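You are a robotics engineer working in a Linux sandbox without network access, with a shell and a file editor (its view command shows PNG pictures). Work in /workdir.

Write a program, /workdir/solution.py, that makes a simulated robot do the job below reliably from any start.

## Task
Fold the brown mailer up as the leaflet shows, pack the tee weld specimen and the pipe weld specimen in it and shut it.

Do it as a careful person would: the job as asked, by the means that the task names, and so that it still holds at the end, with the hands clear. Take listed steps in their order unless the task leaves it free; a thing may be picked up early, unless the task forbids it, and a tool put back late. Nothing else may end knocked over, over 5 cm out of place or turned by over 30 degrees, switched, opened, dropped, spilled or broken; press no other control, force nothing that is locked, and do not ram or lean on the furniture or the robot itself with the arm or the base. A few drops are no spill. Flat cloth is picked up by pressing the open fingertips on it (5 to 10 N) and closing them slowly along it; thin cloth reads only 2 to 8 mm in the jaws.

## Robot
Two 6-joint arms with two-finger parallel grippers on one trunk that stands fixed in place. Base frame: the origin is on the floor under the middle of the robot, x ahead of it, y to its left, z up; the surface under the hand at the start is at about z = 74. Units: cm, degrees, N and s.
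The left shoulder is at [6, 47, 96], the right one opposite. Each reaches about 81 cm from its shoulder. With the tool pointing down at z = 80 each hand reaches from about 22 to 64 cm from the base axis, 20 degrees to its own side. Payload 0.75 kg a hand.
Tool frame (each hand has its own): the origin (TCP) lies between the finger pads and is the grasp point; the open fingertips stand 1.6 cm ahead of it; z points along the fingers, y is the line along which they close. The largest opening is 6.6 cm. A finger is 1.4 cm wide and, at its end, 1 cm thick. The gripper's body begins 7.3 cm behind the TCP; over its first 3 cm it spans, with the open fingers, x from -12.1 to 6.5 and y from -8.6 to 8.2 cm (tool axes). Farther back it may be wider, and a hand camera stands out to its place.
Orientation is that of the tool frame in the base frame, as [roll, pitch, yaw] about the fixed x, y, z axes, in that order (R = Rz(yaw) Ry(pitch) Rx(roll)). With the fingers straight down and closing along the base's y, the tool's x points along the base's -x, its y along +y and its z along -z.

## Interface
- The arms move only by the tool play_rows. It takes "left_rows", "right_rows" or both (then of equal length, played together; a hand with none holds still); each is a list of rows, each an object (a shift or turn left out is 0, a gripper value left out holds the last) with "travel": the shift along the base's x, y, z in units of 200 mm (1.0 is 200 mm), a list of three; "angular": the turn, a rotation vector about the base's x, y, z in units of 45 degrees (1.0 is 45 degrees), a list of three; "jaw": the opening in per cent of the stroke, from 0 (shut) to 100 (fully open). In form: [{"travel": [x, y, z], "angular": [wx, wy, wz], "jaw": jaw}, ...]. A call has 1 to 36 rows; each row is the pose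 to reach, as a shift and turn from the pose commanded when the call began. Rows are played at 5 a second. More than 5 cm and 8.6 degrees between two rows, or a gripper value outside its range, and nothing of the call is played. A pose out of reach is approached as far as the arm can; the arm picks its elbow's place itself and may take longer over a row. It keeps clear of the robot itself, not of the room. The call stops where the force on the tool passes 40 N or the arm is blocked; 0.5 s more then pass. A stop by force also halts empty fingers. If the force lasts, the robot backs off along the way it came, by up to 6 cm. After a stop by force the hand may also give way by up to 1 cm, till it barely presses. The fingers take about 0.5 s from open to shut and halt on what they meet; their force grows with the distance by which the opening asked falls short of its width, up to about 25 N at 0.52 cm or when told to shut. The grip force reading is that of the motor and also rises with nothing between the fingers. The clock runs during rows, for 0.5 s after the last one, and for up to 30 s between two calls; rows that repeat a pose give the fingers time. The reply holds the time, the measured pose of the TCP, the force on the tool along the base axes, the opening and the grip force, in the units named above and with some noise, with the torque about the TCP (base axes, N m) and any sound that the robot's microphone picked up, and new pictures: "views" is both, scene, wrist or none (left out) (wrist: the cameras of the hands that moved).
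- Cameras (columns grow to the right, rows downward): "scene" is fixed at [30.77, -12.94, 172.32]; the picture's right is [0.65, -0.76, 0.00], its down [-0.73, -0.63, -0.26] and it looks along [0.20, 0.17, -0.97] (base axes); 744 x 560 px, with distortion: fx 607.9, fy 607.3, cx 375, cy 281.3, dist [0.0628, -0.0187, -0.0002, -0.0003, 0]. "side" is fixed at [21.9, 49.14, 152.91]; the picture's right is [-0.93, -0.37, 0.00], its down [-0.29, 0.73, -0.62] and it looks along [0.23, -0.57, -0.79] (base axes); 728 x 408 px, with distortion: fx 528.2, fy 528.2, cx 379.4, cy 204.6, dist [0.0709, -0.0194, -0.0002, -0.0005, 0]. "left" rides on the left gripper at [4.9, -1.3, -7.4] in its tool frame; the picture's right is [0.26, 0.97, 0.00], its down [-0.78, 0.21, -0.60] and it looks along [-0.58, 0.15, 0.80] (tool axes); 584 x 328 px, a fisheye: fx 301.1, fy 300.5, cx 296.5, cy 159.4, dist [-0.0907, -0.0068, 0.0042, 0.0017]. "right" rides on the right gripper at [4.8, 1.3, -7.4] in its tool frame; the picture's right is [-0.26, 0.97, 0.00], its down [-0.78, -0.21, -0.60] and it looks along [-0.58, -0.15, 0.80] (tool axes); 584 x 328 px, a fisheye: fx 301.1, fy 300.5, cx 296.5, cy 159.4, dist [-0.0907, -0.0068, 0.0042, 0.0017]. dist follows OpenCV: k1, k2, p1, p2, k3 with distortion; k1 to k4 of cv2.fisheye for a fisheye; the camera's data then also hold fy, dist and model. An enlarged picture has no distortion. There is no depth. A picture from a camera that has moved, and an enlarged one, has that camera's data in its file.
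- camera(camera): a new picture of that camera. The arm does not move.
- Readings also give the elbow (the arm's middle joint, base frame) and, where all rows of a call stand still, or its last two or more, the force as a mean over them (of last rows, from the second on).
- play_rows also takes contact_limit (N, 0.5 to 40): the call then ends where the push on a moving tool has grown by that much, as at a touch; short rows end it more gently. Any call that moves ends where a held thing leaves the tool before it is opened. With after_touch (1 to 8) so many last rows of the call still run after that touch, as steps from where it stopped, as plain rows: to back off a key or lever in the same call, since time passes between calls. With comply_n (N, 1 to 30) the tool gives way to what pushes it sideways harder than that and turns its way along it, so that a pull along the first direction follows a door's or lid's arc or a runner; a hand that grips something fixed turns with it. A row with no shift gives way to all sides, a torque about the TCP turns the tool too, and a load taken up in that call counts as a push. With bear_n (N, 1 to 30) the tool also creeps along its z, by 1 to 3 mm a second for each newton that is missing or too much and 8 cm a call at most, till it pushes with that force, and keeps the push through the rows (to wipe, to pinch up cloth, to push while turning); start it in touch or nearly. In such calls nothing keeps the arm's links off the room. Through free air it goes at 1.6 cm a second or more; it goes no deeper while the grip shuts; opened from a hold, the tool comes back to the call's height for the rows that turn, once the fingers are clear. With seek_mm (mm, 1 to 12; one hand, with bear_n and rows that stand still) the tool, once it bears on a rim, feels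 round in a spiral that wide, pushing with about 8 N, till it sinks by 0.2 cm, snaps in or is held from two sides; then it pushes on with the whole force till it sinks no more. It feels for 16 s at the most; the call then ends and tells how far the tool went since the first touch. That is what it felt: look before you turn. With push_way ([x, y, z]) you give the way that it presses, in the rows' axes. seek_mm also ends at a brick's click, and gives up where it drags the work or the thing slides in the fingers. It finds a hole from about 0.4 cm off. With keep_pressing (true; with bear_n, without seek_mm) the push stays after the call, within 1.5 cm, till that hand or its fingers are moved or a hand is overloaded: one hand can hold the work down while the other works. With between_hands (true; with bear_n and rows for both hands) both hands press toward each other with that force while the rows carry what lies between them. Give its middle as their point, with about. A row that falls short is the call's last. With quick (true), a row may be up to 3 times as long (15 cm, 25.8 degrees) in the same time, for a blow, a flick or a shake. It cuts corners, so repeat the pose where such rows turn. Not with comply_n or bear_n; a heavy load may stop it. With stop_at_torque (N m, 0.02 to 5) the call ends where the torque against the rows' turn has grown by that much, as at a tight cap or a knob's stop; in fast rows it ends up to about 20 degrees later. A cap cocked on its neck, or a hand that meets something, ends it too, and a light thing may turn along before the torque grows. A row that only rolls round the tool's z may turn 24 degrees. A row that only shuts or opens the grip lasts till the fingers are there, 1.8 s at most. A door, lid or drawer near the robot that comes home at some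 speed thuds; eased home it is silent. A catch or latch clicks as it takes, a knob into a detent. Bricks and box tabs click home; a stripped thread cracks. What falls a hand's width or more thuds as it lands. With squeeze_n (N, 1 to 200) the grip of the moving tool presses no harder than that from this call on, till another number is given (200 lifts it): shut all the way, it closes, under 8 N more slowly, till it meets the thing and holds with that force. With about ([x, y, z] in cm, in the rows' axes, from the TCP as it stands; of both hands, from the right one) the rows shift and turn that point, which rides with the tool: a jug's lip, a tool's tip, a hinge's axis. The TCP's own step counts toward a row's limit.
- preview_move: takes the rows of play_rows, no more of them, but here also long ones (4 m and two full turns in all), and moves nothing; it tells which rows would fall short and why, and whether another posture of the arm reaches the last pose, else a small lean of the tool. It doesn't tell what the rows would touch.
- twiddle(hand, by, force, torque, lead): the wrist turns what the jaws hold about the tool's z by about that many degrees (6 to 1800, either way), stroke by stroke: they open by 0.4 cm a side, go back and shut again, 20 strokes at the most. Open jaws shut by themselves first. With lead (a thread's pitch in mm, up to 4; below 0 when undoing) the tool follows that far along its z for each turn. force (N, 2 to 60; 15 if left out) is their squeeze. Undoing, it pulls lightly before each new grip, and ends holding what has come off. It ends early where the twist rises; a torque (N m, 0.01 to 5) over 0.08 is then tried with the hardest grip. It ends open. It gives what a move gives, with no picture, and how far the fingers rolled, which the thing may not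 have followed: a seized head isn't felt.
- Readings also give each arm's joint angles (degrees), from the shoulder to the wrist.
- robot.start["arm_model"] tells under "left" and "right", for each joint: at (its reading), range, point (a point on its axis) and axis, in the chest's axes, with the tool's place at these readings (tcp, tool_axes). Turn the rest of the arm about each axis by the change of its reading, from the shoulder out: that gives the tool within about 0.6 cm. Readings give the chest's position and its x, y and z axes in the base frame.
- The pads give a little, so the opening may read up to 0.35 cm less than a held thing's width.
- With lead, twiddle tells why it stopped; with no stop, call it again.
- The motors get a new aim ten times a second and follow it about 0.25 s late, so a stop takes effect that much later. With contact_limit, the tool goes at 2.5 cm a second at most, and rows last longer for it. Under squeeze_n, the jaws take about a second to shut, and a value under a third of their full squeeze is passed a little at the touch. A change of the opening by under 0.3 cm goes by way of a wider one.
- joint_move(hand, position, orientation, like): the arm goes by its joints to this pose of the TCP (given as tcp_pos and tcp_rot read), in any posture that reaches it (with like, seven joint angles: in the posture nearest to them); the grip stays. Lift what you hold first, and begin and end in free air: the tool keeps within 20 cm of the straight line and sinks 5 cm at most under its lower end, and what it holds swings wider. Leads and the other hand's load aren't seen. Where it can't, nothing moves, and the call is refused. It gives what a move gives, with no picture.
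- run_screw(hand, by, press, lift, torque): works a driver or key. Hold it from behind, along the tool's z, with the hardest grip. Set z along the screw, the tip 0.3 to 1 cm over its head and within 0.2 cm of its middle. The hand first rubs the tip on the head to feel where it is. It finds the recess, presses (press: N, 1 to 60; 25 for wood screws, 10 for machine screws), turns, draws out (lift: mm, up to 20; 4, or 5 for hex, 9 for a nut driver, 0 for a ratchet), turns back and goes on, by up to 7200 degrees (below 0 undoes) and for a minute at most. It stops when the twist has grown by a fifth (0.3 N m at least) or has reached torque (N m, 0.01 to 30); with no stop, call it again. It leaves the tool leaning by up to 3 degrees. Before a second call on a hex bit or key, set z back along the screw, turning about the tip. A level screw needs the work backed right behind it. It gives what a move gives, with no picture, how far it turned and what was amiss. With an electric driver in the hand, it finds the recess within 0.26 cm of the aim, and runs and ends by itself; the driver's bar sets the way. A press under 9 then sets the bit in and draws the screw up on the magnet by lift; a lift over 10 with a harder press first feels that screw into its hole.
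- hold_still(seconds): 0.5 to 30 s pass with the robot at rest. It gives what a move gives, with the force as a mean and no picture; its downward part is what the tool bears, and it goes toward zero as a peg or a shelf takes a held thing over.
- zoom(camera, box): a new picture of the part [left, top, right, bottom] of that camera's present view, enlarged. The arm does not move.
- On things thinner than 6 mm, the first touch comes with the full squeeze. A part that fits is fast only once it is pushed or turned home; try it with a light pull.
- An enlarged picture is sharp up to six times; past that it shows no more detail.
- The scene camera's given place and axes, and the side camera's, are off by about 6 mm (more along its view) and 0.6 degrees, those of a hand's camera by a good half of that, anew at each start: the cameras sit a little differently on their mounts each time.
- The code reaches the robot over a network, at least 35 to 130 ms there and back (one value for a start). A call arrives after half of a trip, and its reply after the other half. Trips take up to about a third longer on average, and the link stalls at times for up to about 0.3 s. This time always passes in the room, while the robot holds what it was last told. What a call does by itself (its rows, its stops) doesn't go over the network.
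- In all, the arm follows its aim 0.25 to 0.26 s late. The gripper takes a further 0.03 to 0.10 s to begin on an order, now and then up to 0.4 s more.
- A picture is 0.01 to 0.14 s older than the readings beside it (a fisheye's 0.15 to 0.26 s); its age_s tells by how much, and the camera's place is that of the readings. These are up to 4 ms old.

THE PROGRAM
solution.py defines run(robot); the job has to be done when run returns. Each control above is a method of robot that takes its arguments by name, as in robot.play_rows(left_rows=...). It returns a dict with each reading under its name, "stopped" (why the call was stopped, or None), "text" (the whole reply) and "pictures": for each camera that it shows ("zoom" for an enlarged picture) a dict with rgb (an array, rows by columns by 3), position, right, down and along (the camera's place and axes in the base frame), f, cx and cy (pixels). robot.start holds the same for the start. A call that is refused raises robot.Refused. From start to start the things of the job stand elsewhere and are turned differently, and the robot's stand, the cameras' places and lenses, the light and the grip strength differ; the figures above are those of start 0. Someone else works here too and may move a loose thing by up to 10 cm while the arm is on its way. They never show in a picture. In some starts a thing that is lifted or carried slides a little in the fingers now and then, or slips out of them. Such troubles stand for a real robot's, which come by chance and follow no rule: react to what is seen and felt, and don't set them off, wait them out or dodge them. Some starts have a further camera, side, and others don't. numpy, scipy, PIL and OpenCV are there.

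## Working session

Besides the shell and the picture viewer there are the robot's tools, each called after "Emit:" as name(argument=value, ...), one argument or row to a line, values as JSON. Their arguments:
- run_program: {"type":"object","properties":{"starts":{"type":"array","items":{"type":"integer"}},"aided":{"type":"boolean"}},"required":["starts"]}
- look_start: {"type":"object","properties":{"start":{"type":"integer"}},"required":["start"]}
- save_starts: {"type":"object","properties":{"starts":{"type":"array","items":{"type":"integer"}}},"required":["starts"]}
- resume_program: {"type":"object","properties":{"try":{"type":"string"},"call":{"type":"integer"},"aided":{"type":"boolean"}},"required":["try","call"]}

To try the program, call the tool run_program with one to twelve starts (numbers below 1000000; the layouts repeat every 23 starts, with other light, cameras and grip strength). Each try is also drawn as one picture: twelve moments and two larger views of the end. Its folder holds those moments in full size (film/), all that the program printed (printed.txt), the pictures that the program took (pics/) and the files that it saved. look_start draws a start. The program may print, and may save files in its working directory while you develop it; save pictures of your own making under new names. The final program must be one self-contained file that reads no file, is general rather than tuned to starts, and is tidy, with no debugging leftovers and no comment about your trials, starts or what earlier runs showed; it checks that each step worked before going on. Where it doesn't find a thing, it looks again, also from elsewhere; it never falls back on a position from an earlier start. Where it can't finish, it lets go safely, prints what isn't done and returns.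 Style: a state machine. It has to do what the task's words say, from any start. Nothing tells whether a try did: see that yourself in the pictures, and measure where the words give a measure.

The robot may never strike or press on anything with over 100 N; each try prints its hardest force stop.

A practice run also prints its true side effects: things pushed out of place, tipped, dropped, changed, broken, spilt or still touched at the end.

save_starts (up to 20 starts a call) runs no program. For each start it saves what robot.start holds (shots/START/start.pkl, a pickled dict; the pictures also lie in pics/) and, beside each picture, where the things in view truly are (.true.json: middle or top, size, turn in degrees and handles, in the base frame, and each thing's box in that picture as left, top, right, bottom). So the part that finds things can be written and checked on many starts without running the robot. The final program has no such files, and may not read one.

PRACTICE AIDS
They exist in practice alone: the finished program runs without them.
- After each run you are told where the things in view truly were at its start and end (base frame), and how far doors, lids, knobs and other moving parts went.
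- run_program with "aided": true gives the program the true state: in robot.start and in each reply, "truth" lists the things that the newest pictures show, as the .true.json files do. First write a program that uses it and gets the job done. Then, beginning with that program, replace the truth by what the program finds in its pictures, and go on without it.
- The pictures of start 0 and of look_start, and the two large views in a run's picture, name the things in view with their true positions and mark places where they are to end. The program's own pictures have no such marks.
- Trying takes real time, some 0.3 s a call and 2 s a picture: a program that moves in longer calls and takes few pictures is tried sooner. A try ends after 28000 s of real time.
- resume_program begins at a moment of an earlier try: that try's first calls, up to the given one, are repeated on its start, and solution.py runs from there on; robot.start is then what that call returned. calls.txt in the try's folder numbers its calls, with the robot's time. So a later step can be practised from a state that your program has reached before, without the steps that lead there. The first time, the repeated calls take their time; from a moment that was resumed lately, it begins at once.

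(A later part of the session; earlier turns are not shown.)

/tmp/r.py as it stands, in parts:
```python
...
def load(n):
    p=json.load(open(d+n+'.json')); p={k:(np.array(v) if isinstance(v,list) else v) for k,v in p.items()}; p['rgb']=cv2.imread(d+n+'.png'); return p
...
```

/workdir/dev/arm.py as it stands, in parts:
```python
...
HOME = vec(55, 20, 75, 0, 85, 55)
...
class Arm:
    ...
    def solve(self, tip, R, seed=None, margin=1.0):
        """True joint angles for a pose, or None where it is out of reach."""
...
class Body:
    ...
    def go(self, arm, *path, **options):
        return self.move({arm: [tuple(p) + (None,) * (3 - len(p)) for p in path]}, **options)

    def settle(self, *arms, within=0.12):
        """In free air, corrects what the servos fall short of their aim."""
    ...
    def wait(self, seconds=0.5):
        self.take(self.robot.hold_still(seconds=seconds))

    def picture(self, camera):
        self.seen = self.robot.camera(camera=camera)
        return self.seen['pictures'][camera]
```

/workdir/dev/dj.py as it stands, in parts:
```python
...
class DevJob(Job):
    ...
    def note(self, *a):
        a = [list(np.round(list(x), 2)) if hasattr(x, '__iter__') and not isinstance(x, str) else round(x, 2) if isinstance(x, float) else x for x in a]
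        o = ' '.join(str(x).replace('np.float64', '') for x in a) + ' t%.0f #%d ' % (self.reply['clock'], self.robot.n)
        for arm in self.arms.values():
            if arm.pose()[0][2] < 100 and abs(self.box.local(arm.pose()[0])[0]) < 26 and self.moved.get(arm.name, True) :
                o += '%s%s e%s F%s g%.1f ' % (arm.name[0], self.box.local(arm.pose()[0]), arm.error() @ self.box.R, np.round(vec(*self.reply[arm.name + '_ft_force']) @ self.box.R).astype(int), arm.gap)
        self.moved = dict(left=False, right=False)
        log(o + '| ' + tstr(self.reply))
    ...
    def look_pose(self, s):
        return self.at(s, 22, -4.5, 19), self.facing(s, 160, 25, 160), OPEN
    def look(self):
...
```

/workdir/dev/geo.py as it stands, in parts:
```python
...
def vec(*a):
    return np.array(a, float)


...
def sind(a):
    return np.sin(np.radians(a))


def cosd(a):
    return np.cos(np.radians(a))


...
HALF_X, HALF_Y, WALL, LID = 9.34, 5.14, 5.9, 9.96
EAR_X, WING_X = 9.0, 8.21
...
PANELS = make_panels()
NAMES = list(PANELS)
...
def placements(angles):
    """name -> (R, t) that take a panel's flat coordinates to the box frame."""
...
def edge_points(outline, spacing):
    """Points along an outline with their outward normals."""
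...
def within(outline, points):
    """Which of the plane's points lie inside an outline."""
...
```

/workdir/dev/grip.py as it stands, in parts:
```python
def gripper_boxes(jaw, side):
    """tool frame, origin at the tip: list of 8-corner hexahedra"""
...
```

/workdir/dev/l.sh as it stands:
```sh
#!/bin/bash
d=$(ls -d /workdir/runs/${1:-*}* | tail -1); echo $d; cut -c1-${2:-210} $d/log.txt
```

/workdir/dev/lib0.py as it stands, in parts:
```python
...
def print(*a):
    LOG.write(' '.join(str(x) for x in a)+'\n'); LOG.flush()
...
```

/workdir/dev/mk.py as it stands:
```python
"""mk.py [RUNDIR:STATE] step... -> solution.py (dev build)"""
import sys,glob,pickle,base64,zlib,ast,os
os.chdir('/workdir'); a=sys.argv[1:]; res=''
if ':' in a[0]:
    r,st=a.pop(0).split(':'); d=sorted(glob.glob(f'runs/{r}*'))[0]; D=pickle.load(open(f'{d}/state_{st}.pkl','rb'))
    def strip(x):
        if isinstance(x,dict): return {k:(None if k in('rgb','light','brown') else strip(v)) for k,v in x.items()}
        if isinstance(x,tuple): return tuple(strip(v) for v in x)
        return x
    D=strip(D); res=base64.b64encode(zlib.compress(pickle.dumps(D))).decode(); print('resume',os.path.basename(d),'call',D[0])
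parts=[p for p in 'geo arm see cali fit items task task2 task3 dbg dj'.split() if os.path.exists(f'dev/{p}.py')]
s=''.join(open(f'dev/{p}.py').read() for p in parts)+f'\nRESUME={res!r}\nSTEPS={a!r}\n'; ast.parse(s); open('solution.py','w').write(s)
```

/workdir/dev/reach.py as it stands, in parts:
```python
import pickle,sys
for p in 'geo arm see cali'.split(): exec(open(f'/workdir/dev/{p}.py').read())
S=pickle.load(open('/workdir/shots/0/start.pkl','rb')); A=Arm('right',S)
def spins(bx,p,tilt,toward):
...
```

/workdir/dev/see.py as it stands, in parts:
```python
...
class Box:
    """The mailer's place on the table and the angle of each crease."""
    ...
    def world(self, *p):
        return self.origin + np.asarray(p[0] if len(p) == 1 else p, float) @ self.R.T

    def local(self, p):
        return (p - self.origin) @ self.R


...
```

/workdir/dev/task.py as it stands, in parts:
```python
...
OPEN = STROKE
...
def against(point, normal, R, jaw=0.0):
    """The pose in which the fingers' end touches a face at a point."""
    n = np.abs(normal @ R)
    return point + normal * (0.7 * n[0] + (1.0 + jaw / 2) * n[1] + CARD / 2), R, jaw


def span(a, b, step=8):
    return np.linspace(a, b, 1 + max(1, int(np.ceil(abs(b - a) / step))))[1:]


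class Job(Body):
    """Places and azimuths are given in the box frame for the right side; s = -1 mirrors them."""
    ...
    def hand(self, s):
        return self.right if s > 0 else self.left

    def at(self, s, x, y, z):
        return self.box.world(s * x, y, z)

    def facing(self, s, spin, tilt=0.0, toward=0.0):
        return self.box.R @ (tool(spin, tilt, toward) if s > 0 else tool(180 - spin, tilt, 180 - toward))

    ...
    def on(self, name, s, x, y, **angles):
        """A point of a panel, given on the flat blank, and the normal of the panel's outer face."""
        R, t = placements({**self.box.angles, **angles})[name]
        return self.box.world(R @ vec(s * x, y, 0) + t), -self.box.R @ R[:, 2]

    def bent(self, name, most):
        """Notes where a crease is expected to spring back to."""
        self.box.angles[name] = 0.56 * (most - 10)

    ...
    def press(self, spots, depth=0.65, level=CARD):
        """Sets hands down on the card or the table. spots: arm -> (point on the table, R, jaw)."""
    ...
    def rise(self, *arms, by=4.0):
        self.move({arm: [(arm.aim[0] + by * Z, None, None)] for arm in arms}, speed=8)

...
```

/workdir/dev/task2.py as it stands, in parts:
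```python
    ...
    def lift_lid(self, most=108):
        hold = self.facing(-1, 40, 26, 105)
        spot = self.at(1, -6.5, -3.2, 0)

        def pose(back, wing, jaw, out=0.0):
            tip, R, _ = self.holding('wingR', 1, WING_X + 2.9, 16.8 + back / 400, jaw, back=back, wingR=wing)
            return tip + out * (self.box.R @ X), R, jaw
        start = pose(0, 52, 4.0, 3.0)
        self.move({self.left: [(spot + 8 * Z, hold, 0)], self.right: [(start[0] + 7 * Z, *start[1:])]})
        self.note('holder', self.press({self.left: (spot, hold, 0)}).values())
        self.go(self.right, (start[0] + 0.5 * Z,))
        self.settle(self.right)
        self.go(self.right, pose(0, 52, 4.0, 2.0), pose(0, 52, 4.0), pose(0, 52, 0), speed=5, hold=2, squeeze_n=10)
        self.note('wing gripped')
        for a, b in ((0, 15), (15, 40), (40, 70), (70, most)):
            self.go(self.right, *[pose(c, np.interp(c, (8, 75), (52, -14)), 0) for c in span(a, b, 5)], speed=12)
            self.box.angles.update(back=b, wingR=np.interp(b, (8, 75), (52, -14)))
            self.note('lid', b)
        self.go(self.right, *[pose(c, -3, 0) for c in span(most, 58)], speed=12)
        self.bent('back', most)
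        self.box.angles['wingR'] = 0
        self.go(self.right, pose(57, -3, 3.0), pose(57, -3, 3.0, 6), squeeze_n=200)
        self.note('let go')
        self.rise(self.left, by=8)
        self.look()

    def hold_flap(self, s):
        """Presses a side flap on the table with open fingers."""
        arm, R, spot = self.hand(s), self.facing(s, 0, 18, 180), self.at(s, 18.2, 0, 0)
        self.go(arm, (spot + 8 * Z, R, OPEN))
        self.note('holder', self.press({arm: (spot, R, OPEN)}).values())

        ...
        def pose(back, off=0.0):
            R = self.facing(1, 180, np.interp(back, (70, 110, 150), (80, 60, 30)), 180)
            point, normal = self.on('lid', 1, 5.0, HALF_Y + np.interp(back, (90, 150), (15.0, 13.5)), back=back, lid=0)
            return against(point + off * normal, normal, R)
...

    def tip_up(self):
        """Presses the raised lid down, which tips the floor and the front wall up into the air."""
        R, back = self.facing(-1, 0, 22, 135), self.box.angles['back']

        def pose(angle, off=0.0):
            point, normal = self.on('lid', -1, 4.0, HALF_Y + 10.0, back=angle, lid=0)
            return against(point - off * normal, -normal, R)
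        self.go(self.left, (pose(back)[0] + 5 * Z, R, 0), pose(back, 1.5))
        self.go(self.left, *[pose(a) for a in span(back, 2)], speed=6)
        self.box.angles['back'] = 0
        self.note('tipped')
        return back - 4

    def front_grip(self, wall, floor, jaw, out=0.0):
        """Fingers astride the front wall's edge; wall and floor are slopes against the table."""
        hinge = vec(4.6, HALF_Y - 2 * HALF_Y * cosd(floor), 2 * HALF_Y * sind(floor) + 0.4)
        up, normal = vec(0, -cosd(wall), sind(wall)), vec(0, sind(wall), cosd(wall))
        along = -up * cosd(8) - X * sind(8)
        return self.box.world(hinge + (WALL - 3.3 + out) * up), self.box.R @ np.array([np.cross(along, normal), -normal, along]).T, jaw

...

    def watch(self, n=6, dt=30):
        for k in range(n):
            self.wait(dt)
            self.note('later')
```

View /workdir/w/a.png

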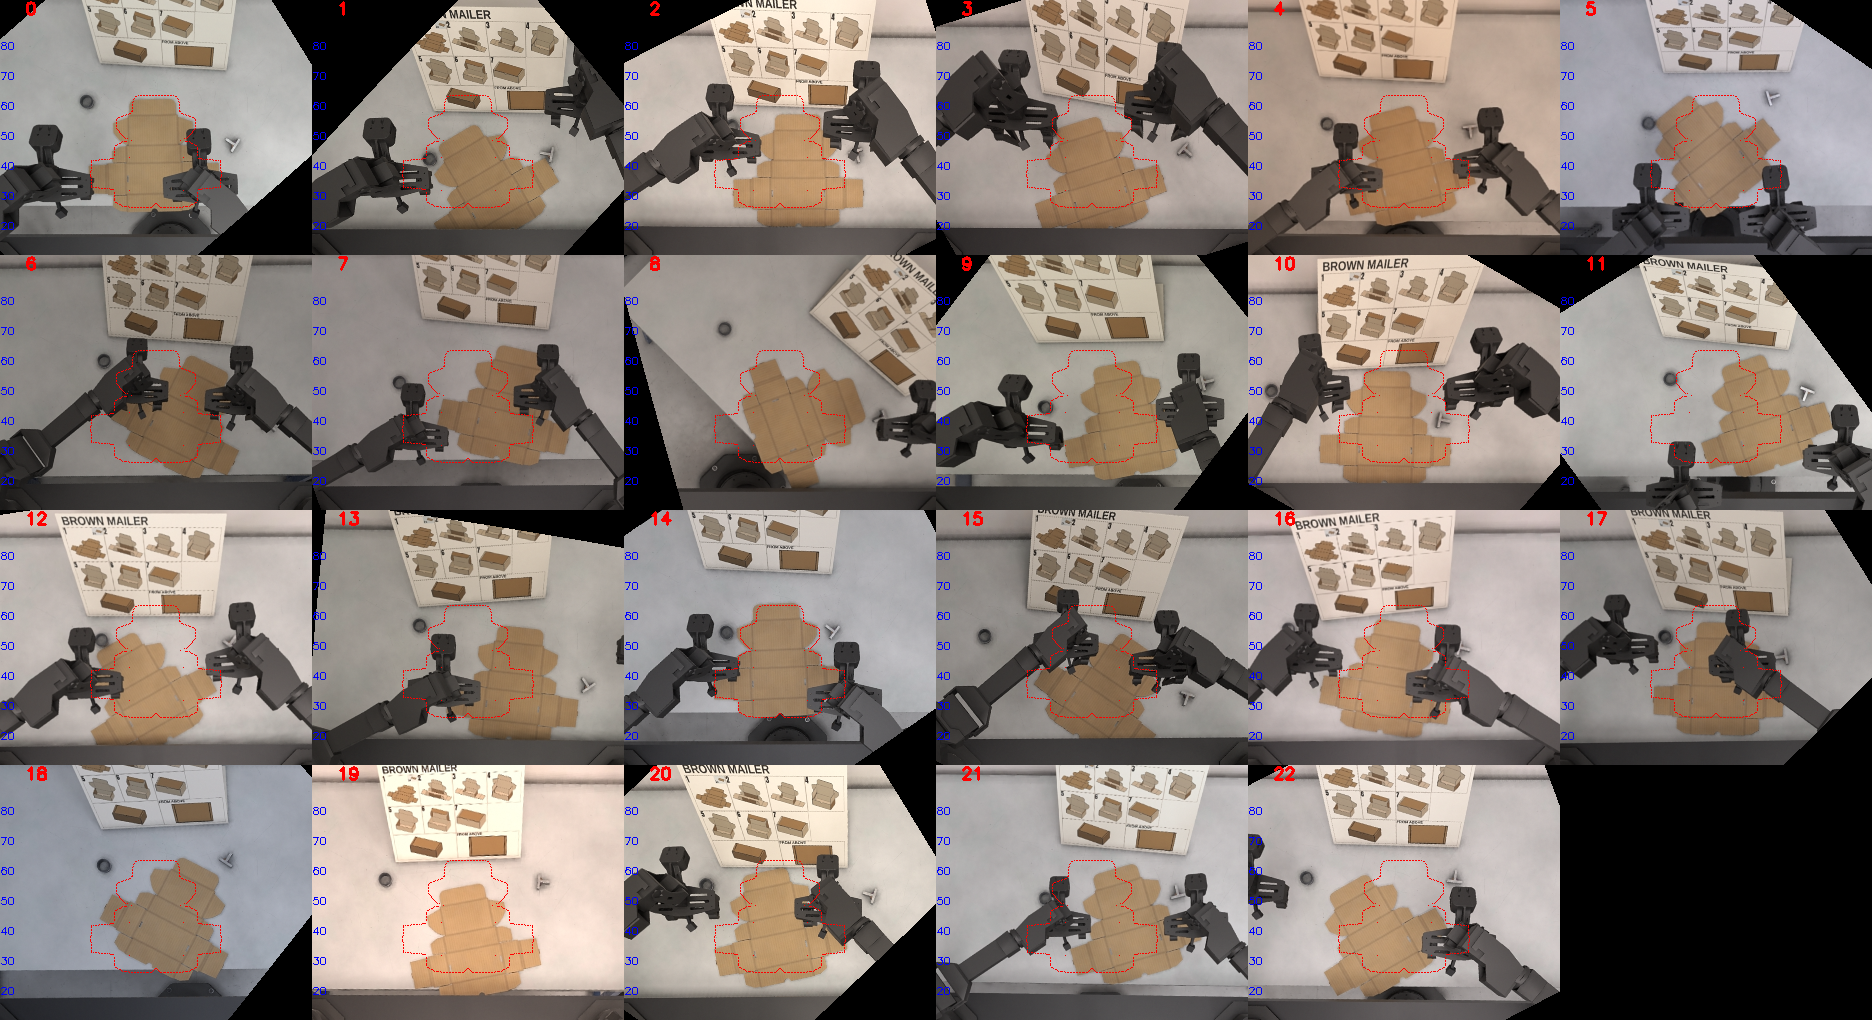

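```bash
cd /workdir; python3 - <<'EOF'
s=open('dev/task2.py').read()
i=s.index('    def front_grip'); j=s.index('    def watch')
new='''    def front_grip(self, wall, floor=0.0, lead=0.0, play=0.0, out=0.0):
        """Fingers astride the front wall's edge. Wall and floor are slopes; the fingers are steeper by lead."""
        hinge = vec(4.6, HALF_Y - 2 * HALF_Y * cosd(floor), 2 * HALF_Y * sind(floor) + 0.4)
        edge = hinge + WALL * vec(0, -cosd(wall), sind(wall))
        up, normal = vec(0, -cosd(wall + lead), sind(wall + lead)), vec(0, sind(wall + lead), cosd(wall + lead))
        along = -up * cosd(8) - X * sind(8)
        across = 3.3 * sind(lead) / cosd(lead)
        return (self.box.world(edge + (out - 3.3) * up + across / 2 * normal),
                self.box.R @ np.array([np.cross(along, normal), -normal, along]).T, min(across + 2 * play, OPEN))

    def fold_front(self, plan):
        slope = self.tip_up()
        self.go(self.right, self.front_grip(slope, slope, 30, 3, 12), self.front_grip(slope, slope, 30, 3, 5))
        self.settle(self.right)
        self.picture('right')
        self.go(self.right, self.front_grip(slope, slope, 30, 3), self.front_grip(slope, slope, 30, 0.2), speed=6)
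        self.note('astride')
        self.go(self.right, *[self.front_grip(slope + a, slope, 30 - a) for a in span(0, 30, 5)], speed=4, hold=2)
        self.note('gripped')
        self.go(self.left, (self.left.aim[0] + 14 * Z,), self.look_pose(-1))
        self.note('left off')
        self.box.angles['back'] = slope + 4
        self.go(self.right, *[self.front_grip(np.interp(f, (0, slope), (85, slope + 30)), f) for f in span(slope, 0, 5)], speed=10)
        self.box.angles['front'] = 85
        self.note('upright')
        self.picture('left')
        for most, dwell in plan:
            self.go(self.right, *[self.front_grip(a) for a in span(85, most)], speed=10)
            self.box.angles['front'] = most
            self.note('front', most)
            for k in range(dwell // 15):
                self.wait(15)
            self.note('held', dwell)
            self.go(self.right, *[self.front_grip(a) for a in span(most, 85)], self.front_grip(70, 0, 15, 3), speed=10, hold=5)
            self.box.angles['front'] = 80
            self.note('open')
            if (most, dwell) != plan[-1]:
                self.go(self.right, self.front_grip(70, 0, 15, 0.2), self.front_grip(85), hold=2, speed=6)
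        self.rise(self.right, by=8)
        self.look()

'''
open('dev/task2.py','w').write(s[:i]+new+s[j:])
EOF
python3 dev/mk.py 019:lift_lid "box.angles.update(back=43)" "fold_front([(115,0),(115,15),(115,30),(126,0),(126,30)])"; python3 dev/mock.py 14
```

```text
resume 019_start14 call 119
calls 154 pictures 5 time 144

fold_front([(115,0),(115,15),(115,30),(126,0),(126,30)]): r.root/front 0.1#145(1.0); r.tip/front -0.5#148(0.2); 
```

Emit:
resume_program(
  try="019_start14",
  call=119,
  aided=true,
)

```text
start 14: the program ran to its end; ended at 341 s after 36 calls; force stops 0; side effects: none; picture: runs/029_start14/film.png
truly, at the start (base frame, cm): brown mailer middle [36.5, -0.2, 74.1], turned -88.0 degrees; tee weld specimen middle [54.1, -17.2, 74.8], turned -37.0 degrees; brown mailer inside top [36.9, -0.1, 74.3], turned -88.0 degrees; pipe weld specimen middle [53.1, 17.1, 74.8], turned 166.0 degrees; brown mailer left outer wall middle [36.0, 12.1, 74.1], turned to -0.0 degrees (shut 90.0, open 0.0); brown mailer left wall top middle [35.9, 15.4, 74.1], turned to -0.0 degrees (shut 90.0, open 0.0); brown mailer left back ear middle [44.0, 11.4, 74.1], turned to 0.0 degrees (shut 90.0, open 0.0); brown mailer left inner wall middle [35.8, 18.6, 74.1], turned to -0.0 degrees (shut 90.0, open 0.0); brown mailer left front ear middle [28.1, 10.8, 74.1], turned to -0.0 degrees (shut 90.0, open 0.0); brown mailer left lid wing middle [52.2, 10.8, 74.1], turned to 0.0 degrees (shut 90.0, open 0.0); brown mailer back wall middle [44.6, 0.2, 74.1], turned to -0.0 degrees (shut 90.0, open 0.0); brown mailer front wall middle [28.5, -0.5, 74.1], turned to -0.0 degrees (shut 90.0, open 0.0); brown mailer right front ear middle [29.0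, -11.7, 74.1], turned to -0.0 degrees (shut 90.0, open 0.0); brown mailer right wall top middle [37.1, -15.7, 74.1], turned to -0.0 degrees (shut 90.0, open 0.0); brown mailer right inner wall middle [37.3, -18.9, 74.1], turned to -0.0 degrees (shut 90.0, open 0.0); brown mailer lid middle [52.6, 0.5, 74.1], turned to -0.0 degrees (shut 90.0, open 0.0)
truly, at the end (base frame, cm): brown mailer middle [35.1, 0.4, 74.1], turned -87.0 degrees; tee weld specimen middle [54.1, -17.2, 74.8], turned -37.0 degrees; brown mailer inside top [35.5, 0.5, 74.3], turned -87.0 degrees; pipe weld specimen middle [53.1, 17.1, 74.8], turned 166.0 degrees; brown mailer left front ear middle [28.7, 11.4, 76.9], turned to 0.7 degrees (shut 90.0, open 0.0); brown mailer left inner wall middle [34.3, 19.2, 74.2], turned to -0.0 degrees (shut 90.0, open 0.0); brown mailer right inner wall middle [36.0, -18.3, 74.2], turned to -0.0 degrees (shut 90.0, open 0.0); brown mailer right front ear middle [29.7, -11.0, 76.8], turned to 0.1 degrees (shut 90.0, open 0.0); brown mailer left wall top middle [34.4, 16.0, 74.2], turned to 0.5 degrees (shut 90.0, open 0.0); brown mailer right wall top middle [35.8, -15.1, 74.2], turned to 0.3 degrees (shut 90.0, open 0.0); brown mailer left outer wall middle [34.6, 12.7, 74.2], turned to 0.2 degrees (shut 90.0, open 0.0); brown mailer right outer wall middle [35.7, -11.8, 74.2], turned to 0.2 degrees (shut 90.0, open 0.0); brown mailer left back ear middle [41.9, 12.0, 76.0], turned to 1.1 degrees (shut 90.0, open 0.0); brown mailer right back ear middle [42.9, -10.5, 75.9], turned to 0.0 degrees (shut 90.0, open 0.0); brown mailer right lid wing middle [49.1, -9.3, 81.2], turned to 4.2 degrees (shut 90.0, open 0.0); brown mailer left lid wing middle [48.2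, 11.4, 81.1], turned to 1.1 degrees (shut 90.0, open 0.0)
truly, parts that move: brown mailer left outer wall turns from 90 (shut) to 0 (open) degrees: -0 at the start, -0 to 0.8 on the way, 0.2 at the end; brown mailer left wall top turns from 90 (shut) to 0 (open) degrees: -0 at the start, -0 to 0.6 on the way, 0.5 at the end; brown mailer left back ear turns from 90 (shut) to 0 (open) degrees: 0 at the start, 0 to 1.3 on the way, 1.1 at the end; brown mailer left inner wall turns from 90 (shut) to 0 (open) degrees: -0 at the start, -0 to -0 on the way, -0 at the end; brown mailer left front ear turns from 90 (shut) to 0 (open) degrees: -0 at the start, -0 to 1 on the way, 0.7 at the end; brown mailer left lid wing turns from 90 (shut) to 0 (open) degrees: 0 at the start, 0 to 1.3 on the way, 1.1 at the end; brown mailer back wall turns from 90 (shut) to 0 (open) degrees: -0 at the start, -0 to 44.4 on the way, 39.8 at the end; brown mailer front wall turns from 90 (shut) to 0 (open) degrees: -0 at the start, -0 to 125 on the way, 73.8 at the end
```

```bash
cd /workdir; dev/l.sh
```

```text
/workdir/runs/029_start14
== done box.angles.update_back=43 call 119 t 0
tipped t195 #121 l[-3.92 15.06  0.88] e[ 0.08 -0.06 -0.05] F[-10 -10   4] g0.0 r[21.62 -4.99 19.32] e[-0.19  0.09  0.32] F[-2  1 -4] g6.4 | (36.7, 0.0, 77.7, -87.0, 43) back=42 wingR=4
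astride t203 #126 r[ 4.61 -5.42  7.76] e[ 0.01 -0.06 -0.09] F[-4  1  2] g2.2 | (36.3, 0.0, 77.5, -88.0, 40) back=41 wingR=4
gripped t205 #127 r[ 4.49 -3.86  9.52] e[-0.11 -0.08  0.23] F[10 -5  4] g0.3 | (36.0, 0.2, 77.8, -87.0, 44) front=24 back=44 wingR=4
left off t212 #128 l[-21.89  -4.44  19.16] e[0.11 0.06 0.16] F[ 7  7 -2] g6.4 | (36.0, 0.2, 77.8, -87.0, 44) front=24 back=44
upright t214 #129 r[ 4.45 -5.59  3.18] e[-0.15 -0.22  0.19] F[ 9 -6  4] g0.3 | (34.9, 0.3, 74.5, -86.0, 4) front=80 back=42 wingR=4
front 115 t216 #131 r[ 4.61 -4.2   2.87] e[ 0.01 -0.16  0.12] F[ 10 -10   4] g0.3 | (35.1, 0.1, 74.4, -86.0, 3) front=111 back=42 wingR=4
held 0 t216 #131 | (35.1, 0.1, 74.4, -86.0, 3) front=111 back=42 wingR=4
open t220 #132 r[ 4.64 -6.48  2.6 ] e[ 0.04 -0.05 -0.1 ] F[-11   8  -6] g6.5 | (35.8, 0.3, 74.1, -86.0, 0) front=56 back=41 wingR=4
front 115 t225 #134 r[ 4.62 -4.    2.84] e[0.02 0.05 0.08] F[ 10 -10   4] g0.3 | (35.0, 0.0, 74.2, -87.0, 0) front=114 back=40 wingR=4
held 15 t240 #135 | (35.1, 0.1, 74.1, -87.0, 0) front=115 back=40 wingR=4
open t244 #136 r[ 4.6  -6.49  2.62] e[-0.   -0.06 -0.07] F[-12   7  -6] g6.5 | (35.3, 0.2, 74.1, -87.0, 0) front=68 back=40 wingR=4
front 115 t249 #138 r[ 4.64 -3.97  2.83] e[0.04 0.07 0.07] F[ 10 -10   4] g0.2 | (35.1, 0.2, 74.2, -86.0, 1) front=113 back=40 wingR=4
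held 30 t280 #140 | (35.1, 0.2, 74.2, -86.0, 1) front=114 back=40 wingR=4
open t284 #141 r[ 4.71 -6.45  2.68] e[ 0.11 -0.02 -0.01] F[-11   7  -6] g6.6 | (35.3, 0.3, 74.1, -87.0, 0) front=68 back=40 wingR=4
front 126 t290 #143 r[ 4.66 -3.55  2.59] e[0.06 0.06 0.09] F[ 10 -12   5] g0.2 | (35.0, 0.3, 74.2, -87.0, 1) front=125 back=40 wingR=4
held 0 t290 #143 | (35.0, 0.3, 74.2, -87.0, 1) front=125 back=40 wingR=4
open t295 #144 r[ 4.6  -6.44  2.63] e[ 0.   -0.01 -0.07] F[-12   7  -6] g6.6 | (35.3, 0.4, 74.1, -87.0, 0) front=70 back=40 wingR=4
front 126 t300 #146 r[ 4.68 -3.52  2.6 ] e[0.08 0.1  0.1 ] F[ 11 -11   5] g0.3 | (35.1, 0.3, 74.3, -87.0, 1) front=124 back=40 wingR=4
held 30 t331 #148 | (35.1, 0.4, 74.2, -87.0, 1) front=125 back=40 wingR=4
open t336 #149 r[ 4.7  -6.43  2.64] e[ 0.1  -0.   -0.05] F[-9  6 -5] g6.6 | (35.1, 0.4, 74.1, -87.0, 0) front=74 back=40 wingR=4
LOOK #155 (35.1, 0.4, 74.1, -87.0, 0) front=74 back=40 wingR=4
== done fold_front_[_115_0__115_15__115_30__126_0__126_30] call 155 t 340.5
```

```bash
cd /workdir
cat > dev/search.py <<'EOF'
import pickle,sys,os
for _p in 'geo arm see cali task task2 task3 grip'.split():
    if os.path.exists(f'/workdir/dev/{_p}.py'): exec(open(f'/workdir/dev/{_p}.py').read()) if _p not in('task','task2','task3') else None
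exec(''.join(open(f'/workdir/dev/{p}.py').read() for p in('task','task2','task3') if os.path.exists(f'/workdir/dev/{p}.py')))
np.set_printoptions(precision=1,suppress=True,linewidth=200)
from scipy.spatial import ConvexHull
from functools import lru_cache
class _R: start=pickle.load(open('/workdir/shots/0/start.pkl','rb'))
J=Job(_R); J.box=Box(35,0,-90)
@lru_cache(None)
def hulls(jaw,side):
    o={}
    for n,B in gripper_boxes(jaw,side).items():
        H=ConvexHull(B); pts=np.concatenate([B]+[B[i]+(B[j]-B[i])*np.linspace(0,1,4)[1:-1,None] for i in range(len(B)) for j in range(i)])
        o[n]=(np.unique(H.equations.round(4),axis=0),pts,B)
    return o
PP={}
for n in NAMES:
    g=np.stack(np.meshgrid(np.arange(-22,22,1.),np.arange(-12,27,1.),[0]),-1).reshape(-1,3); PP[n]=np.r_[g[within(PANELS[n][3],g)],edge_points(PANELS[n][3],.6)[0]]
def cloud(angles,touch=()):
    pl=placements({**J.box.angles,**angles}); W={n:J.box.world(PP[n]@pl[n][0].T+pl[n][1]) for n in NAMES}
    W={n:p for n,p in W.items() if p[:,2].max()>74.5}; lab=np.concatenate([[n]*len(p) for n,p in W.items()])
    return np.concatenate(list(W.values())),lab,np.isin(lab,touch)
def clear(s,pose,C,O=None):
    tip,R,jaw=pose; P,lab,touch=C; L=((P-tip)@R); near=np.abs(L).max(1)<24; best=(9,'')
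    if O is not None: LO=(O-tip)@R
    for part,(E,pts,B) in hulls(round(jaw,1),-s).items():
        w=tip+B@R.T; d=(L@E[:,:3].T+E[:,3]).max(1); t=part[:3]
        d=d+np.where(touch,{'tip':3,'roo':1.0}.get(t,0),{'tip':.4}.get(t,0)); i=d.argmin()
        best=min(best,(d[i],t+'/'+lab[i]),(np.maximum(w[:,0]-16,w[:,2]-83).min()-2,t+'/trunk'))
        if t!='tip': best=min(best,(w[:,2].min()-74+(t=='roo'),t+'/table'))
        if O is not None: best=min(best,((LO@E[:,:3].T+E[:,3]).max(1).min()-1.5,t+'/other'))
    return best
def others(s,pose):
    return None if pose is None else np.concatenate([pose[0]+p@pose[1].T for _,p,_ in hulls(round(pose[2],1),s).values()])
def best(s,frames,other=None,touch=(),spins=range(-45,300,15),tilts=range(0,71,10),towards=range(-180,180,15),n=6,cap=2.0):
    """frames: [(angles, R -> (tip,R,jaw))]"""
    Cs=[cloud(a,touch) for a,_ in frames]; O=others(s,other); res=[]; arm=J.hand(s)
    for tl in tilts:
        for tw in (towards if tl else [0]):
            for sp in spins:
                R=J.facing(s,sp,tl,tw); c=(9,'')
                for k,((a,f),C) in enumerate(zip(frames,Cs)):
                    d=clear(s,f(R),C,O); c=min(c,(d[0],d[1]+'@%d'%k))
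                    if c[0]<-0.3: break
                else: res.append((min(c[0],cap),c[1],sp,tl,tw))
    res.sort(key=lambda r:(-round(r[0],1),r[3])); out=0
    for c,why,sp,tl,tw in res:
        R=J.facing(s,sp,tl,tw); qs=[arm.solve(*f(R)[:2],HOME,5) for _,f in (frames[0],frames[len(frames)//2],frames[-1])]
        if any(q is None for q in qs) or min(q[4] for q in qs)<18: continue
        print('  %.1f %s spin %d tilt %d toward %d q2 %.0f q5 %.0f q6 %.0f'%(c,why,sp,tl,tw,max(q[1] for q in qs),min(q[4] for q in qs),qs[0][5])); out+=1
        if out>=n: break
    if not out: print('  none of',len(res))
def check(s,poses,other=None,touch=()):
    O=others(s,other)
    for a,p in poses:
        q=J.hand(s).solve(*p[:2],HOME,3); c=clear(s,p,cloud(a,touch),O)
        print('  ',{k:round(v) for k,v in a.items()},J.box.local(p[0]),'%.1f %s'%c,None if q is None else np.round(q[[1,4,5]]))
EOF
cat > /tmp/s1.py <<'EOF'
exec(open('/workdir/dev/search.py').read())
J.box.angles.update(back=42)
print('front over'); fr=lambda A:[(dict(front=a),lambda R,a=a:against(*J.on('front',-1,4.5,-HALF_Y-4.8,front=a),R)) for a in A]
best(-1,fr([125]),J.front_grip(125),['front'],tilts=(10,20,30,40),towards=range(60,181,15),n=8)
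J.box.angles.update(front=88)
print('back over')
def lidpose(back):
    R = J.facing(1, 180, np.interp(back, (70, 110, 150), (80, 60, 30)), 180)
    return against(*J.on('lid', 1, 5.0, HALF_Y + 14.0, back=back, lid=0),R)
fr=lambda A:[(dict(back=a),lambda R,a=a:against(*J.on('back',-1,5,HALF_Y+4.8,back=a),R)) for a in A]
best(-1,fr([125,146,105]),lidpose(125),['back'],n=8)
print('lid push')
fr=lambda A:[(dict(back=a),lambda R,a=a:against(*J.on('lid',1,5,HALF_Y+12,back=a),R)) for a in A]
best(1,fr([42,60,80]),None,['lid','wingR'],tilts=(60,70,80,90),towards=range(135,240,15),n=4)
best(1,fr([80,100,127]),None,['lid','wingR'],tilts=(40,50,60,70,80,90),towards=range(135,240,15),n=4)
J.box.angles.update(back=88)
for name,sg in(('fearR',-1),('bearR',1)):
    fr=lambda A:[({name:a},lambda R,a=a:against(*J.on(name,1,EAR_X+3.4,sg*(HALF_Y+2.8),**{name:a}),R)) for a in A]
    for A in([0,30,60,90,120,145,165],[0,30,60,90],[90,120,145,165]):
        print(name,A); best(1,fr(A),None,[name],n=4,towards=range(60,270,15))
    J.box.angles[name]=92
EOF
time python3 /tmp/s1.py
```

```text
front over
  1.3 bul/other@0 spin 105 tilt 40 toward 105 q2 34 q5 36 q6 112
  1.3 bul/other@0 spin 75 tilt 40 toward 120 q2 30 q5 24 q6 158
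  1.0 bul/other@0 spin 120 tilt 40 toward 105 q2 34 q5 36 q6 97
  0.9 rai/other@0 spin -30 tilt 30 toward 105 q2 33 q5 35 q6 -137
  0.9 bul/other@0 spin 105 tilt 40 toward 90 q2 38 q5 48 q6 99
  0.9 rai/trunk@0 spin 30 tilt 40 toward 120 q2 30 q5 24 q6 -157
  0.9 bul/other@0 spin 90 tilt 40 toward 120 q2 30 q5 24 q6 142
  0.9 bul/other@0 spin 105 tilt 40 toward 120 q2 30 q5 24 q6 127
back over
  0.9 tip/lid@2 spin 90 tilt 40 toward -135 q2 53 q5 68 q6 19
  0.9 tip/lid@1 spin 90 tilt 40 toward -120 q2 61 q5 81 q6 29
  0.9 tip/lid@1 spin 90 tilt 50 toward -135 q2 57 q5 74 q6 13
  0.9 tip/lid@1 spin 270 tilt 50 toward -135 q2 57 q5 74 q6 -167
  0.9 tip/lid@0 spin 255 tilt 60 toward -135 q2 62 q5 80 q6 -156
  0.8 tip/lid@1 spin 90 tilt 30 toward -120 q2 56 q5 75 q6 33
  0.8 tip/lid@1 spin 90 tilt 30 toward -105 q2 64 q5 85 q6 39
  0.8 tip/lid@1 spin 75 tilt 50 toward -150 q2 49 q5 60 q6 14
lid push
  0.9 roo/tuck@2 spin 60 tilt 60 toward 150 q2 40 q5 25 q6 -56
  0.8 roo/lid@2 spin 45 tilt 60 toward 150 q2 40 q5 25 q6 -41
  0.8 roo/lid@2 spin 90 tilt 60 toward 150 q2 40 q5 25 q6 -86
  0.8 roo/lid@2 spin 270 tilt 60 toward 150 q2 40 q5 25 q6 94
  2.0 roo/tuck@0 spin -15 tilt 60 toward 225 q2 62 q5 80 q6 128
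  2.0 roo/tuck@0 spin 60 tilt 60 toward 225 q2 62 q5 80 q6 53
  2.0 roo/tuck@0 spin 75 tilt 60 toward 225 q2 62 q5 80 q6 38
  2.0 roo/tuck@0 spin 165 tilt 60 toward 225 q2 62 q5 80 q6 -51
fearR [0, 30, 60, 90, 120, 145, 165]
  0.7 fis/wingR@4 spin 270 tilt 0 toward 0 q2 39 q5 46 q6 -124
  0.6 roo/front@6 spin 240 tilt 0 toward 0 q2 39 q5 46 q6 -93
  0.6 roo/front@6 spin 240 tilt 10 toward 180 q2 35 q5 34 q6 -105
  0.6 bul/trunk@0 spin 270 tilt 50 toward 195 q2 37 q5 44 q6 136
fearR [0, 30, 60, 90]
  2.0 tip/front@1 spin 60 tilt 40 toward 165 q2 27 q5 20 q6 -49
  2.0 bul/wingR@3 spin 75 tilt 40 toward 165 q2 27 q5 20 q6 -63
  2.0 rai/table@0 spin 75 tilt 50 toward 165 q2 30 q5 34 q6 -79
  1.8 rai/table@0 spin 60 tilt 50 toward 165 q2 30 q5 34 q6 -64
fearR [90, 120, 145, 165]
  0.9 fis/wingR@3 spin 270 tilt 50 toward 195 q2 38 q5 44 q6 146
  0.8 roo/front@3 spin 270 tilt 10 toward 165 q2 34 q5 38 q6 -133
  0.8 fis/wingR@1 spin 285 tilt 40 toward 180 q2 32 q5 26 q6 129
  0.7 fis/wingR@1 spin 270 tilt 0 toward 0 q2 39 q5 52 q6 -126
bearR [0, 30, 60, 90, 120, 145, 165]
  0.6 bul/wingR@6 spin 60 tilt 50 toward 150 q2 35 q5 23 q6 -70
  0.5 roo/wingR@0 spin 270 tilt 30 toward 105 q2 37 q5 23 q6 -84
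  0.2 roo/wingR@0 spin 255 tilt 30 toward 105 q2 36 q5 23 q6 -69
  0.2 bul/lid@6 spin 75 tilt 40 toward 105 q2 37 q5 24 q6 150
bearR [0, 30, 60, 90]
  1.7 fis/table@0 spin 165 tilt 60 toward 165 q2 39 q5 46 q6 -158
  1.6 rai/wingR@0 spin 75 tilt 50 toward 150 q2 33 q5 29 q6 -85
  1.6 rai/wingR@0 spin 90 tilt 50 toward 165 q2 35 q5 32 q6 -70
  1.6 rai/wingR@0 spin 270 tilt 50 toward 165 q2 35 q5 32 q6 110
bearR [90, 120, 145, 165]
  0.7 bul/trunk@1 spin 255 tilt 30 toward 75 q2 44 q5 48 q6 -73
  0.7 fis/lid@3 spin 270 tilt 30 toward 75 q2 44 q5 48 q6 -88
  0.7 bul/trunk@1 spin 270 tilt 30 toward 90 q2 40 q5 37 q6 -82
  0.7 roo/fearR@1 spin 255 tilt 30 toward 105 q2 36 q5 26 q6 -62
real	2m7.012s
user	2m3.990s
sys	0m0.200s
```

```bash
cd /workdir; cat > /tmp/s1.py <<'EOF'
exec(open('/workdir/dev/search.py').read())
J.box.x=36
J.box.angles.update(back=62)
H=(J.at(-1,17.4,0,0.5),J.facing(-1,0,18,180),6.6)
print('front push'); fr=lambda A:[(dict(front=a),lambda R,a=a:against(*J.on('front',1,3.5,-HALF_Y-r,front=a),R)) for a,r in A]
for A in([(55,5.6),(90,5.2),(120,4.6),(146,4.4)],[(55,5.6),(75,5.4)]):
    print(A); best(1,fr(A),H,['front'],tilts=(20,30,40,50,60),towards=range(75,181,15),n=5)
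EOF
cat > /tmp/s2.py <<'EOF'
exec(open('/workdir/dev/search.py').read())
J.box.x=36
H=(J.at(-1,17.4,0,0.5),J.facing(-1,0,18,180),6.6)
J.box.angles.update(front=88)
print('back push'); fr=lambda A:[(dict(back=a),lambda R,a=a:against(*J.on('back' if r<5.9 else 'lid',1,5.5,HALF_Y+r,back=a),R)) for a,r in A]
for A in([(58,9),(85,8),(110,5.2),(146,4.4)],[(58,5.5),(85,5.3),(110,5.0),(146,4.4)],[(85,5.3),(110,5.0),(146,4.4)]):
    print(A); best(1,fr(A),H,['back','lid'],tilts=(30,40,50,60,70,80),towards=range(180,256,15),n=5)
EOF
python3 /tmp/s1.py > /tmp/o1 & python3 /tmp/s2.py > /tmp/o2; wait; cat /tmp/o1 /tmp/o2
```

```text
front push
[(55, 5.6), (90, 5.2), (120, 4.6), (146, 4.4)]
  1.7 fis/trunk@0 spin 75 tilt 20 toward 150 q2 35 q5 24 q6 82
  1.7 roo/front@0 spin 120 tilt 20 toward 165 q2 35 q5 25 q6 23
  1.7 roo/front@0 spin 135 tilt 20 toward 180 q2 36 q5 30 q6 -3
  1.6 fis/trunk@0 spin 90 tilt 20 toward 150 q2 35 q5 24 q6 67
  1.6 roo/front@0 spin 225 tilt 20 toward 180 q2 37 q5 29 q6 -92
[(55, 5.6), (75, 5.4)]
  2.0 roo/front@0 spin 60 tilt 20 toward 180 q2 30 q5 30 q6 74
  2.0 roo/front@0 spin 75 tilt 20 toward 180 q2 30 q5 30 q6 59
  2.0 roo/front@0 spin 90 tilt 20 toward 180 q2 30 q5 30 q6 44
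  2.0 fis/trunk@0 spin 105 tilt 20 toward 180 q2 30 q5 31 q6 29
  2.0 fis/trunk@0 spin 120 tilt 20 toward 180 q2 30 q5 30 q6 14
back push
[(58, 9), (85, 8), (110, 5.2), (146, 4.4)]
  none of 9
[(58, 5.5), (85, 5.3), (110, 5.0), (146, 4.4)]
  none of 9
[(85, 5.3), (110, 5.0), (146, 4.4)]
  0.7 rai/wingR@0 spin 270 tilt 40 toward 225 q2 58 q5 70 q6 -158
  0.5 fis/table@2 spin 195 tilt 70 toward 210 q2 62 q5 75 q6 -113
  0.3 fis/table@2 spin 210 tilt 70 toward 210 q2 62 q5 76 q6 -128
  0.2 rai/lid@0 spin 285 tilt 30 toward 240 q2 62 q5 76 q6 -161
  0.1 rai/wingR@0 spin 285 tilt 50 toward 210 q2 53 q5 62 q6 168
```

```bash
cd /workdir; python3 - <<'EOF'
s=open('dev/task2.py').read()
i=s.index('    def hold_flap'); j=s.index('    def tip_up'); k=s.index('    def fold_front'); 
mid=s[j:k]
new='''    def raise_front(self, most=110):
        slope = self.tip_up()
        lead = max(72 - slope, 0)
        self.go(self.right, self.front_grip(slope, slope, lead, 3, 12), self.front_grip(slope, slope, lead, 3, 5))
        self.settle(self.right)
        self.go(self.right, self.front_grip(slope, slope, lead, 3), self.front_grip(slope, slope, lead, 0.2), speed=6)
        self.go(self.right, *[self.front_grip(slope + a, slope, lead - a) for a in span(0, lead, 5)], speed=4, hold=2)
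        self.note('gripped')
        self.go(self.left, (self.left.aim[0] + 14 * Z,), self.look_pose(-1))
        self.box = Box(*self.work, -90, {**self.box.angles, 'back': slope + 4})
        self.go(self.right, self.front_grip(slope + lead, slope), speed=6)
        self.go(self.right, *[self.front_grip(np.interp(f, (0, slope), (85, slope + lead)), f) for f in span(slope, 0, 5)], speed=10)
        self.box.angles['front'] = 85
        self.go(self.right, *[self.front_grip(a) for a in span(85, most)], speed=10)
        self.box.angles['front'] = most
        self.wait(5)
        self.note('front', most)
        self.go(self.right, *[self.front_grip(a) for a in span(most, 80)], self.front_grip(60, 0, 20, 3), speed=10, hold=2)
        self.box.angles['front'] = 62
        self.rise(self.right, by=8)
        self.look()

    work = (36.5, 0)

    def hold_flap(self, s):
        """Presses a side flap on the table with open fingers."""
        arm, R, spot = self.hand(s), self.facing(s, 0, 18, 180), self.at(s, 17.8, 0, 0)
        self.go(arm, (spot + 12 * Z, R, OPEN))
        self.note('holder', self.press({arm: (spot, R, OPEN)}, depth=0.8).values())

    def sweep(self, arm, name, pose, a, b, speed=8):
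        """Leads a hand along pose(angle) while a crease goes from a to b."""
        self.go(arm, *[pose(c) for c in span(a, b)], speed=speed)
        self.box.angles[name] = b
        self.note(name, b)

    def set_front(self, most=158):
        R = self.facing(1, 105, 20, 172)

        def pose(front, off=0.0):
            point, normal = self.on('front', 1, 3.2, -HALF_Y - np.interp(front, (90, 125), (4.9, 4.4)), front=front)
            if front < 90:
                point, normal = point - cosd(front) * (self.box.R @ Y), -self.box.R @ Y
            return against(point + off * normal, normal, R)
        now = self.box.angles['front']
        start = pose(now, 1.3)
        self.go(self.right, (start[0] + 9 * Z, R, 0), start)
        for a, b in ((now, 90), (90, 125), (125, 140), (140, most)):
            self.sweep(self.right, 'front', pose, a, b)
        self.wait(10)
        self.note('held')
        self.sweep(self.right, 'front', pose, most, 70, 12)
        self.box.angles['front'] = 88
        self.rise(self.right, by=8)
        self.note('let go')

    def set_back(self, most=158):
        def pose(back, r=16.8, off=0.0):
            R = self.facing(1, 180, np.interp(r, (12, 16.8), (28, 60)), np.interp(r, (4.5, 16.8), (215, 180)))
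            point, normal = self.on('back', 1, 6.0, HALF_Y + r, back=back)
            return against(point + off * normal, normal, R)
        now = self.box.angles['back']
        start = pose(now, off=2.5)
        outside = start[0] + self.box.R @ vec(8, 0, 0)
        self.go(self.right, (self.at(1, 20, -4, 16), start[1], 0), (outside,), start)
        self.sweep(self.right, 'back', pose, now, 100)
        self.sweep(self.right, 'back', pose, 100, 128)
        for a, b in ((16.8, 12), (12, 8), (8, 4.5)):
            self.go(self.right, *[pose(128, r) for r in span(a, b, 1)], speed=8)
            self.note('slid', b)
        for a, b in ((128, 140), (140, most)):
            self.sweep(self.right, 'back', lambda c: pose(c, 4.5), a, b)
        self.wait(10)
        self.note('held')
        self.sweep(self.right, 'back', lambda c: pose(c, 4.5), most, 118, 10)

        def away(c):
            tip = pose(c, 4.5, 0.5)[0]
            return tip, self.facing(1, 180, np.interp(c, (85, 118), (55, 28)), 215), 0.0
        self.sweep(self.right, 'back', away, 118, 85, 10)
        self.box.angles['back'] = 88
        self.go(self.right, (self.right.aim[0] + self.box.R @ vec(12, 3, 3),), (self.at(1, 24, 2, 16),))
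        self.note('let go')

    def fold_ear(self, s, wall, most=172):
        name, way = ('fear', -1) if wall == 'front' else ('bear', 1)
        name += 'R' if s > 0 else 'L'
        arm, R = self.hand(s), self.facing(s, 270, *((10, 165) if way < 0 else (30, 105)))

        def pose(ear, off=0.0):
            point, normal = self.on(name, s, EAR_X + np.interp(ear, (0, 90), (3.7, 3.2)), way * (HALF_Y + 2.9), **{name: ear})
            return against(point + off * normal, normal, R)
        now = self.box.angles[name]
        start = pose(now, 2.0 if way > 0 else 1.3)
        outside = start[0] + self.box.R @ vec(5 * s, 0, 1)
        self.go(arm, (outside + 8 * Z, R, 0), (outside,), start)
        for a, b in ((now, 45), (45, 90), (90, 135), (135, most)):
            self.sweep(arm, name, pose, a, b)
        self.wait(6)
        self.sweep(arm, name, pose, most, 75, 12)
        self.box.angles[name] = 90
        self.go(arm, (arm.aim[0] + self.box.R @ vec(3 * s, 0, 1),), (self.at(s, 19, -2, 10),))
        self.note('let go')

    def unhold(self, s):
        self.rise(self.hand(s), by=12)
        self.look()
'''
open('dev/task2.py','w').write(s[:i]+mid+new)
s=open('dev/task2.py').read()
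s=s.replace("""        self.go(self.right, *[pose(c, -3, 0) for c in span(most, 58)], speed=12)
        self.bent('back', most)
""","""        self.wait(5)
        self.go(self.right, *[pose(c, -3, 0) for c in span(most, 62)], speed=12)
        self.box.angles['back'] = 58
""").replace("pose(57, -3, 3.0), pose(57, -3, 3.0, 6)","pose(61, -3, 3.0), pose(61, -3, 3.0, 6)")
open('dev/task2.py','w').write(s)
EOF
python3 dev/mk.py 017:lift_wing lift_lid raise_front "hold_flap(-1)" set_front set_back "fold_ear(1,'front')" "fold_ear(1,'back')" "unhold(-1)"; python3 dev/mock.py 14; tail -3 w/mock/log.txt | cut -c1-200
```

```text
resume 017_start14 call 100
calls 184 pictures 9 time 196

lift_lid: r.tip/wingR -0.6#113(1.0); 
raise_front: r.tip/front -0.3#129(0.9); r.root/front 0.1#130(1.0); 
set_back: r.root/tuck 0.5#152(0.3); r.rail/wingR -0.3#161(1.0); 
fold_ear(1,'front'): r.bulky/trunk 1.7#163(1.0); r.root/fearR 0.3#167(1.0); r.root/front 0.4#167(1.0); r.tip/fearR -0.0#167(1.0); 
fold_ear(1,'back'): r.q5/ 18.7#171(0.8); r.rail/wingR -0.9#171(1.0); r.root/wingR -1.1#171(1.0); r.rail/lid -0.2#171(1.0); r.root/bearR 0.2#171(1.0); r.tip/bearR -0.5#172(0.6); r.fish/lid 0.1#175(1.0); r.fish/wingR 0.2#175(1.0); 
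== done fold_ear_1_'back' call 178 t 186.99999999999994
LOOK #184 (36.5, -0.2, 74.1, -88.0, 0) front=88 back=88 fearR=90 bearR=90
== done unhold_-1 call 184 t 195.69999999999993
```

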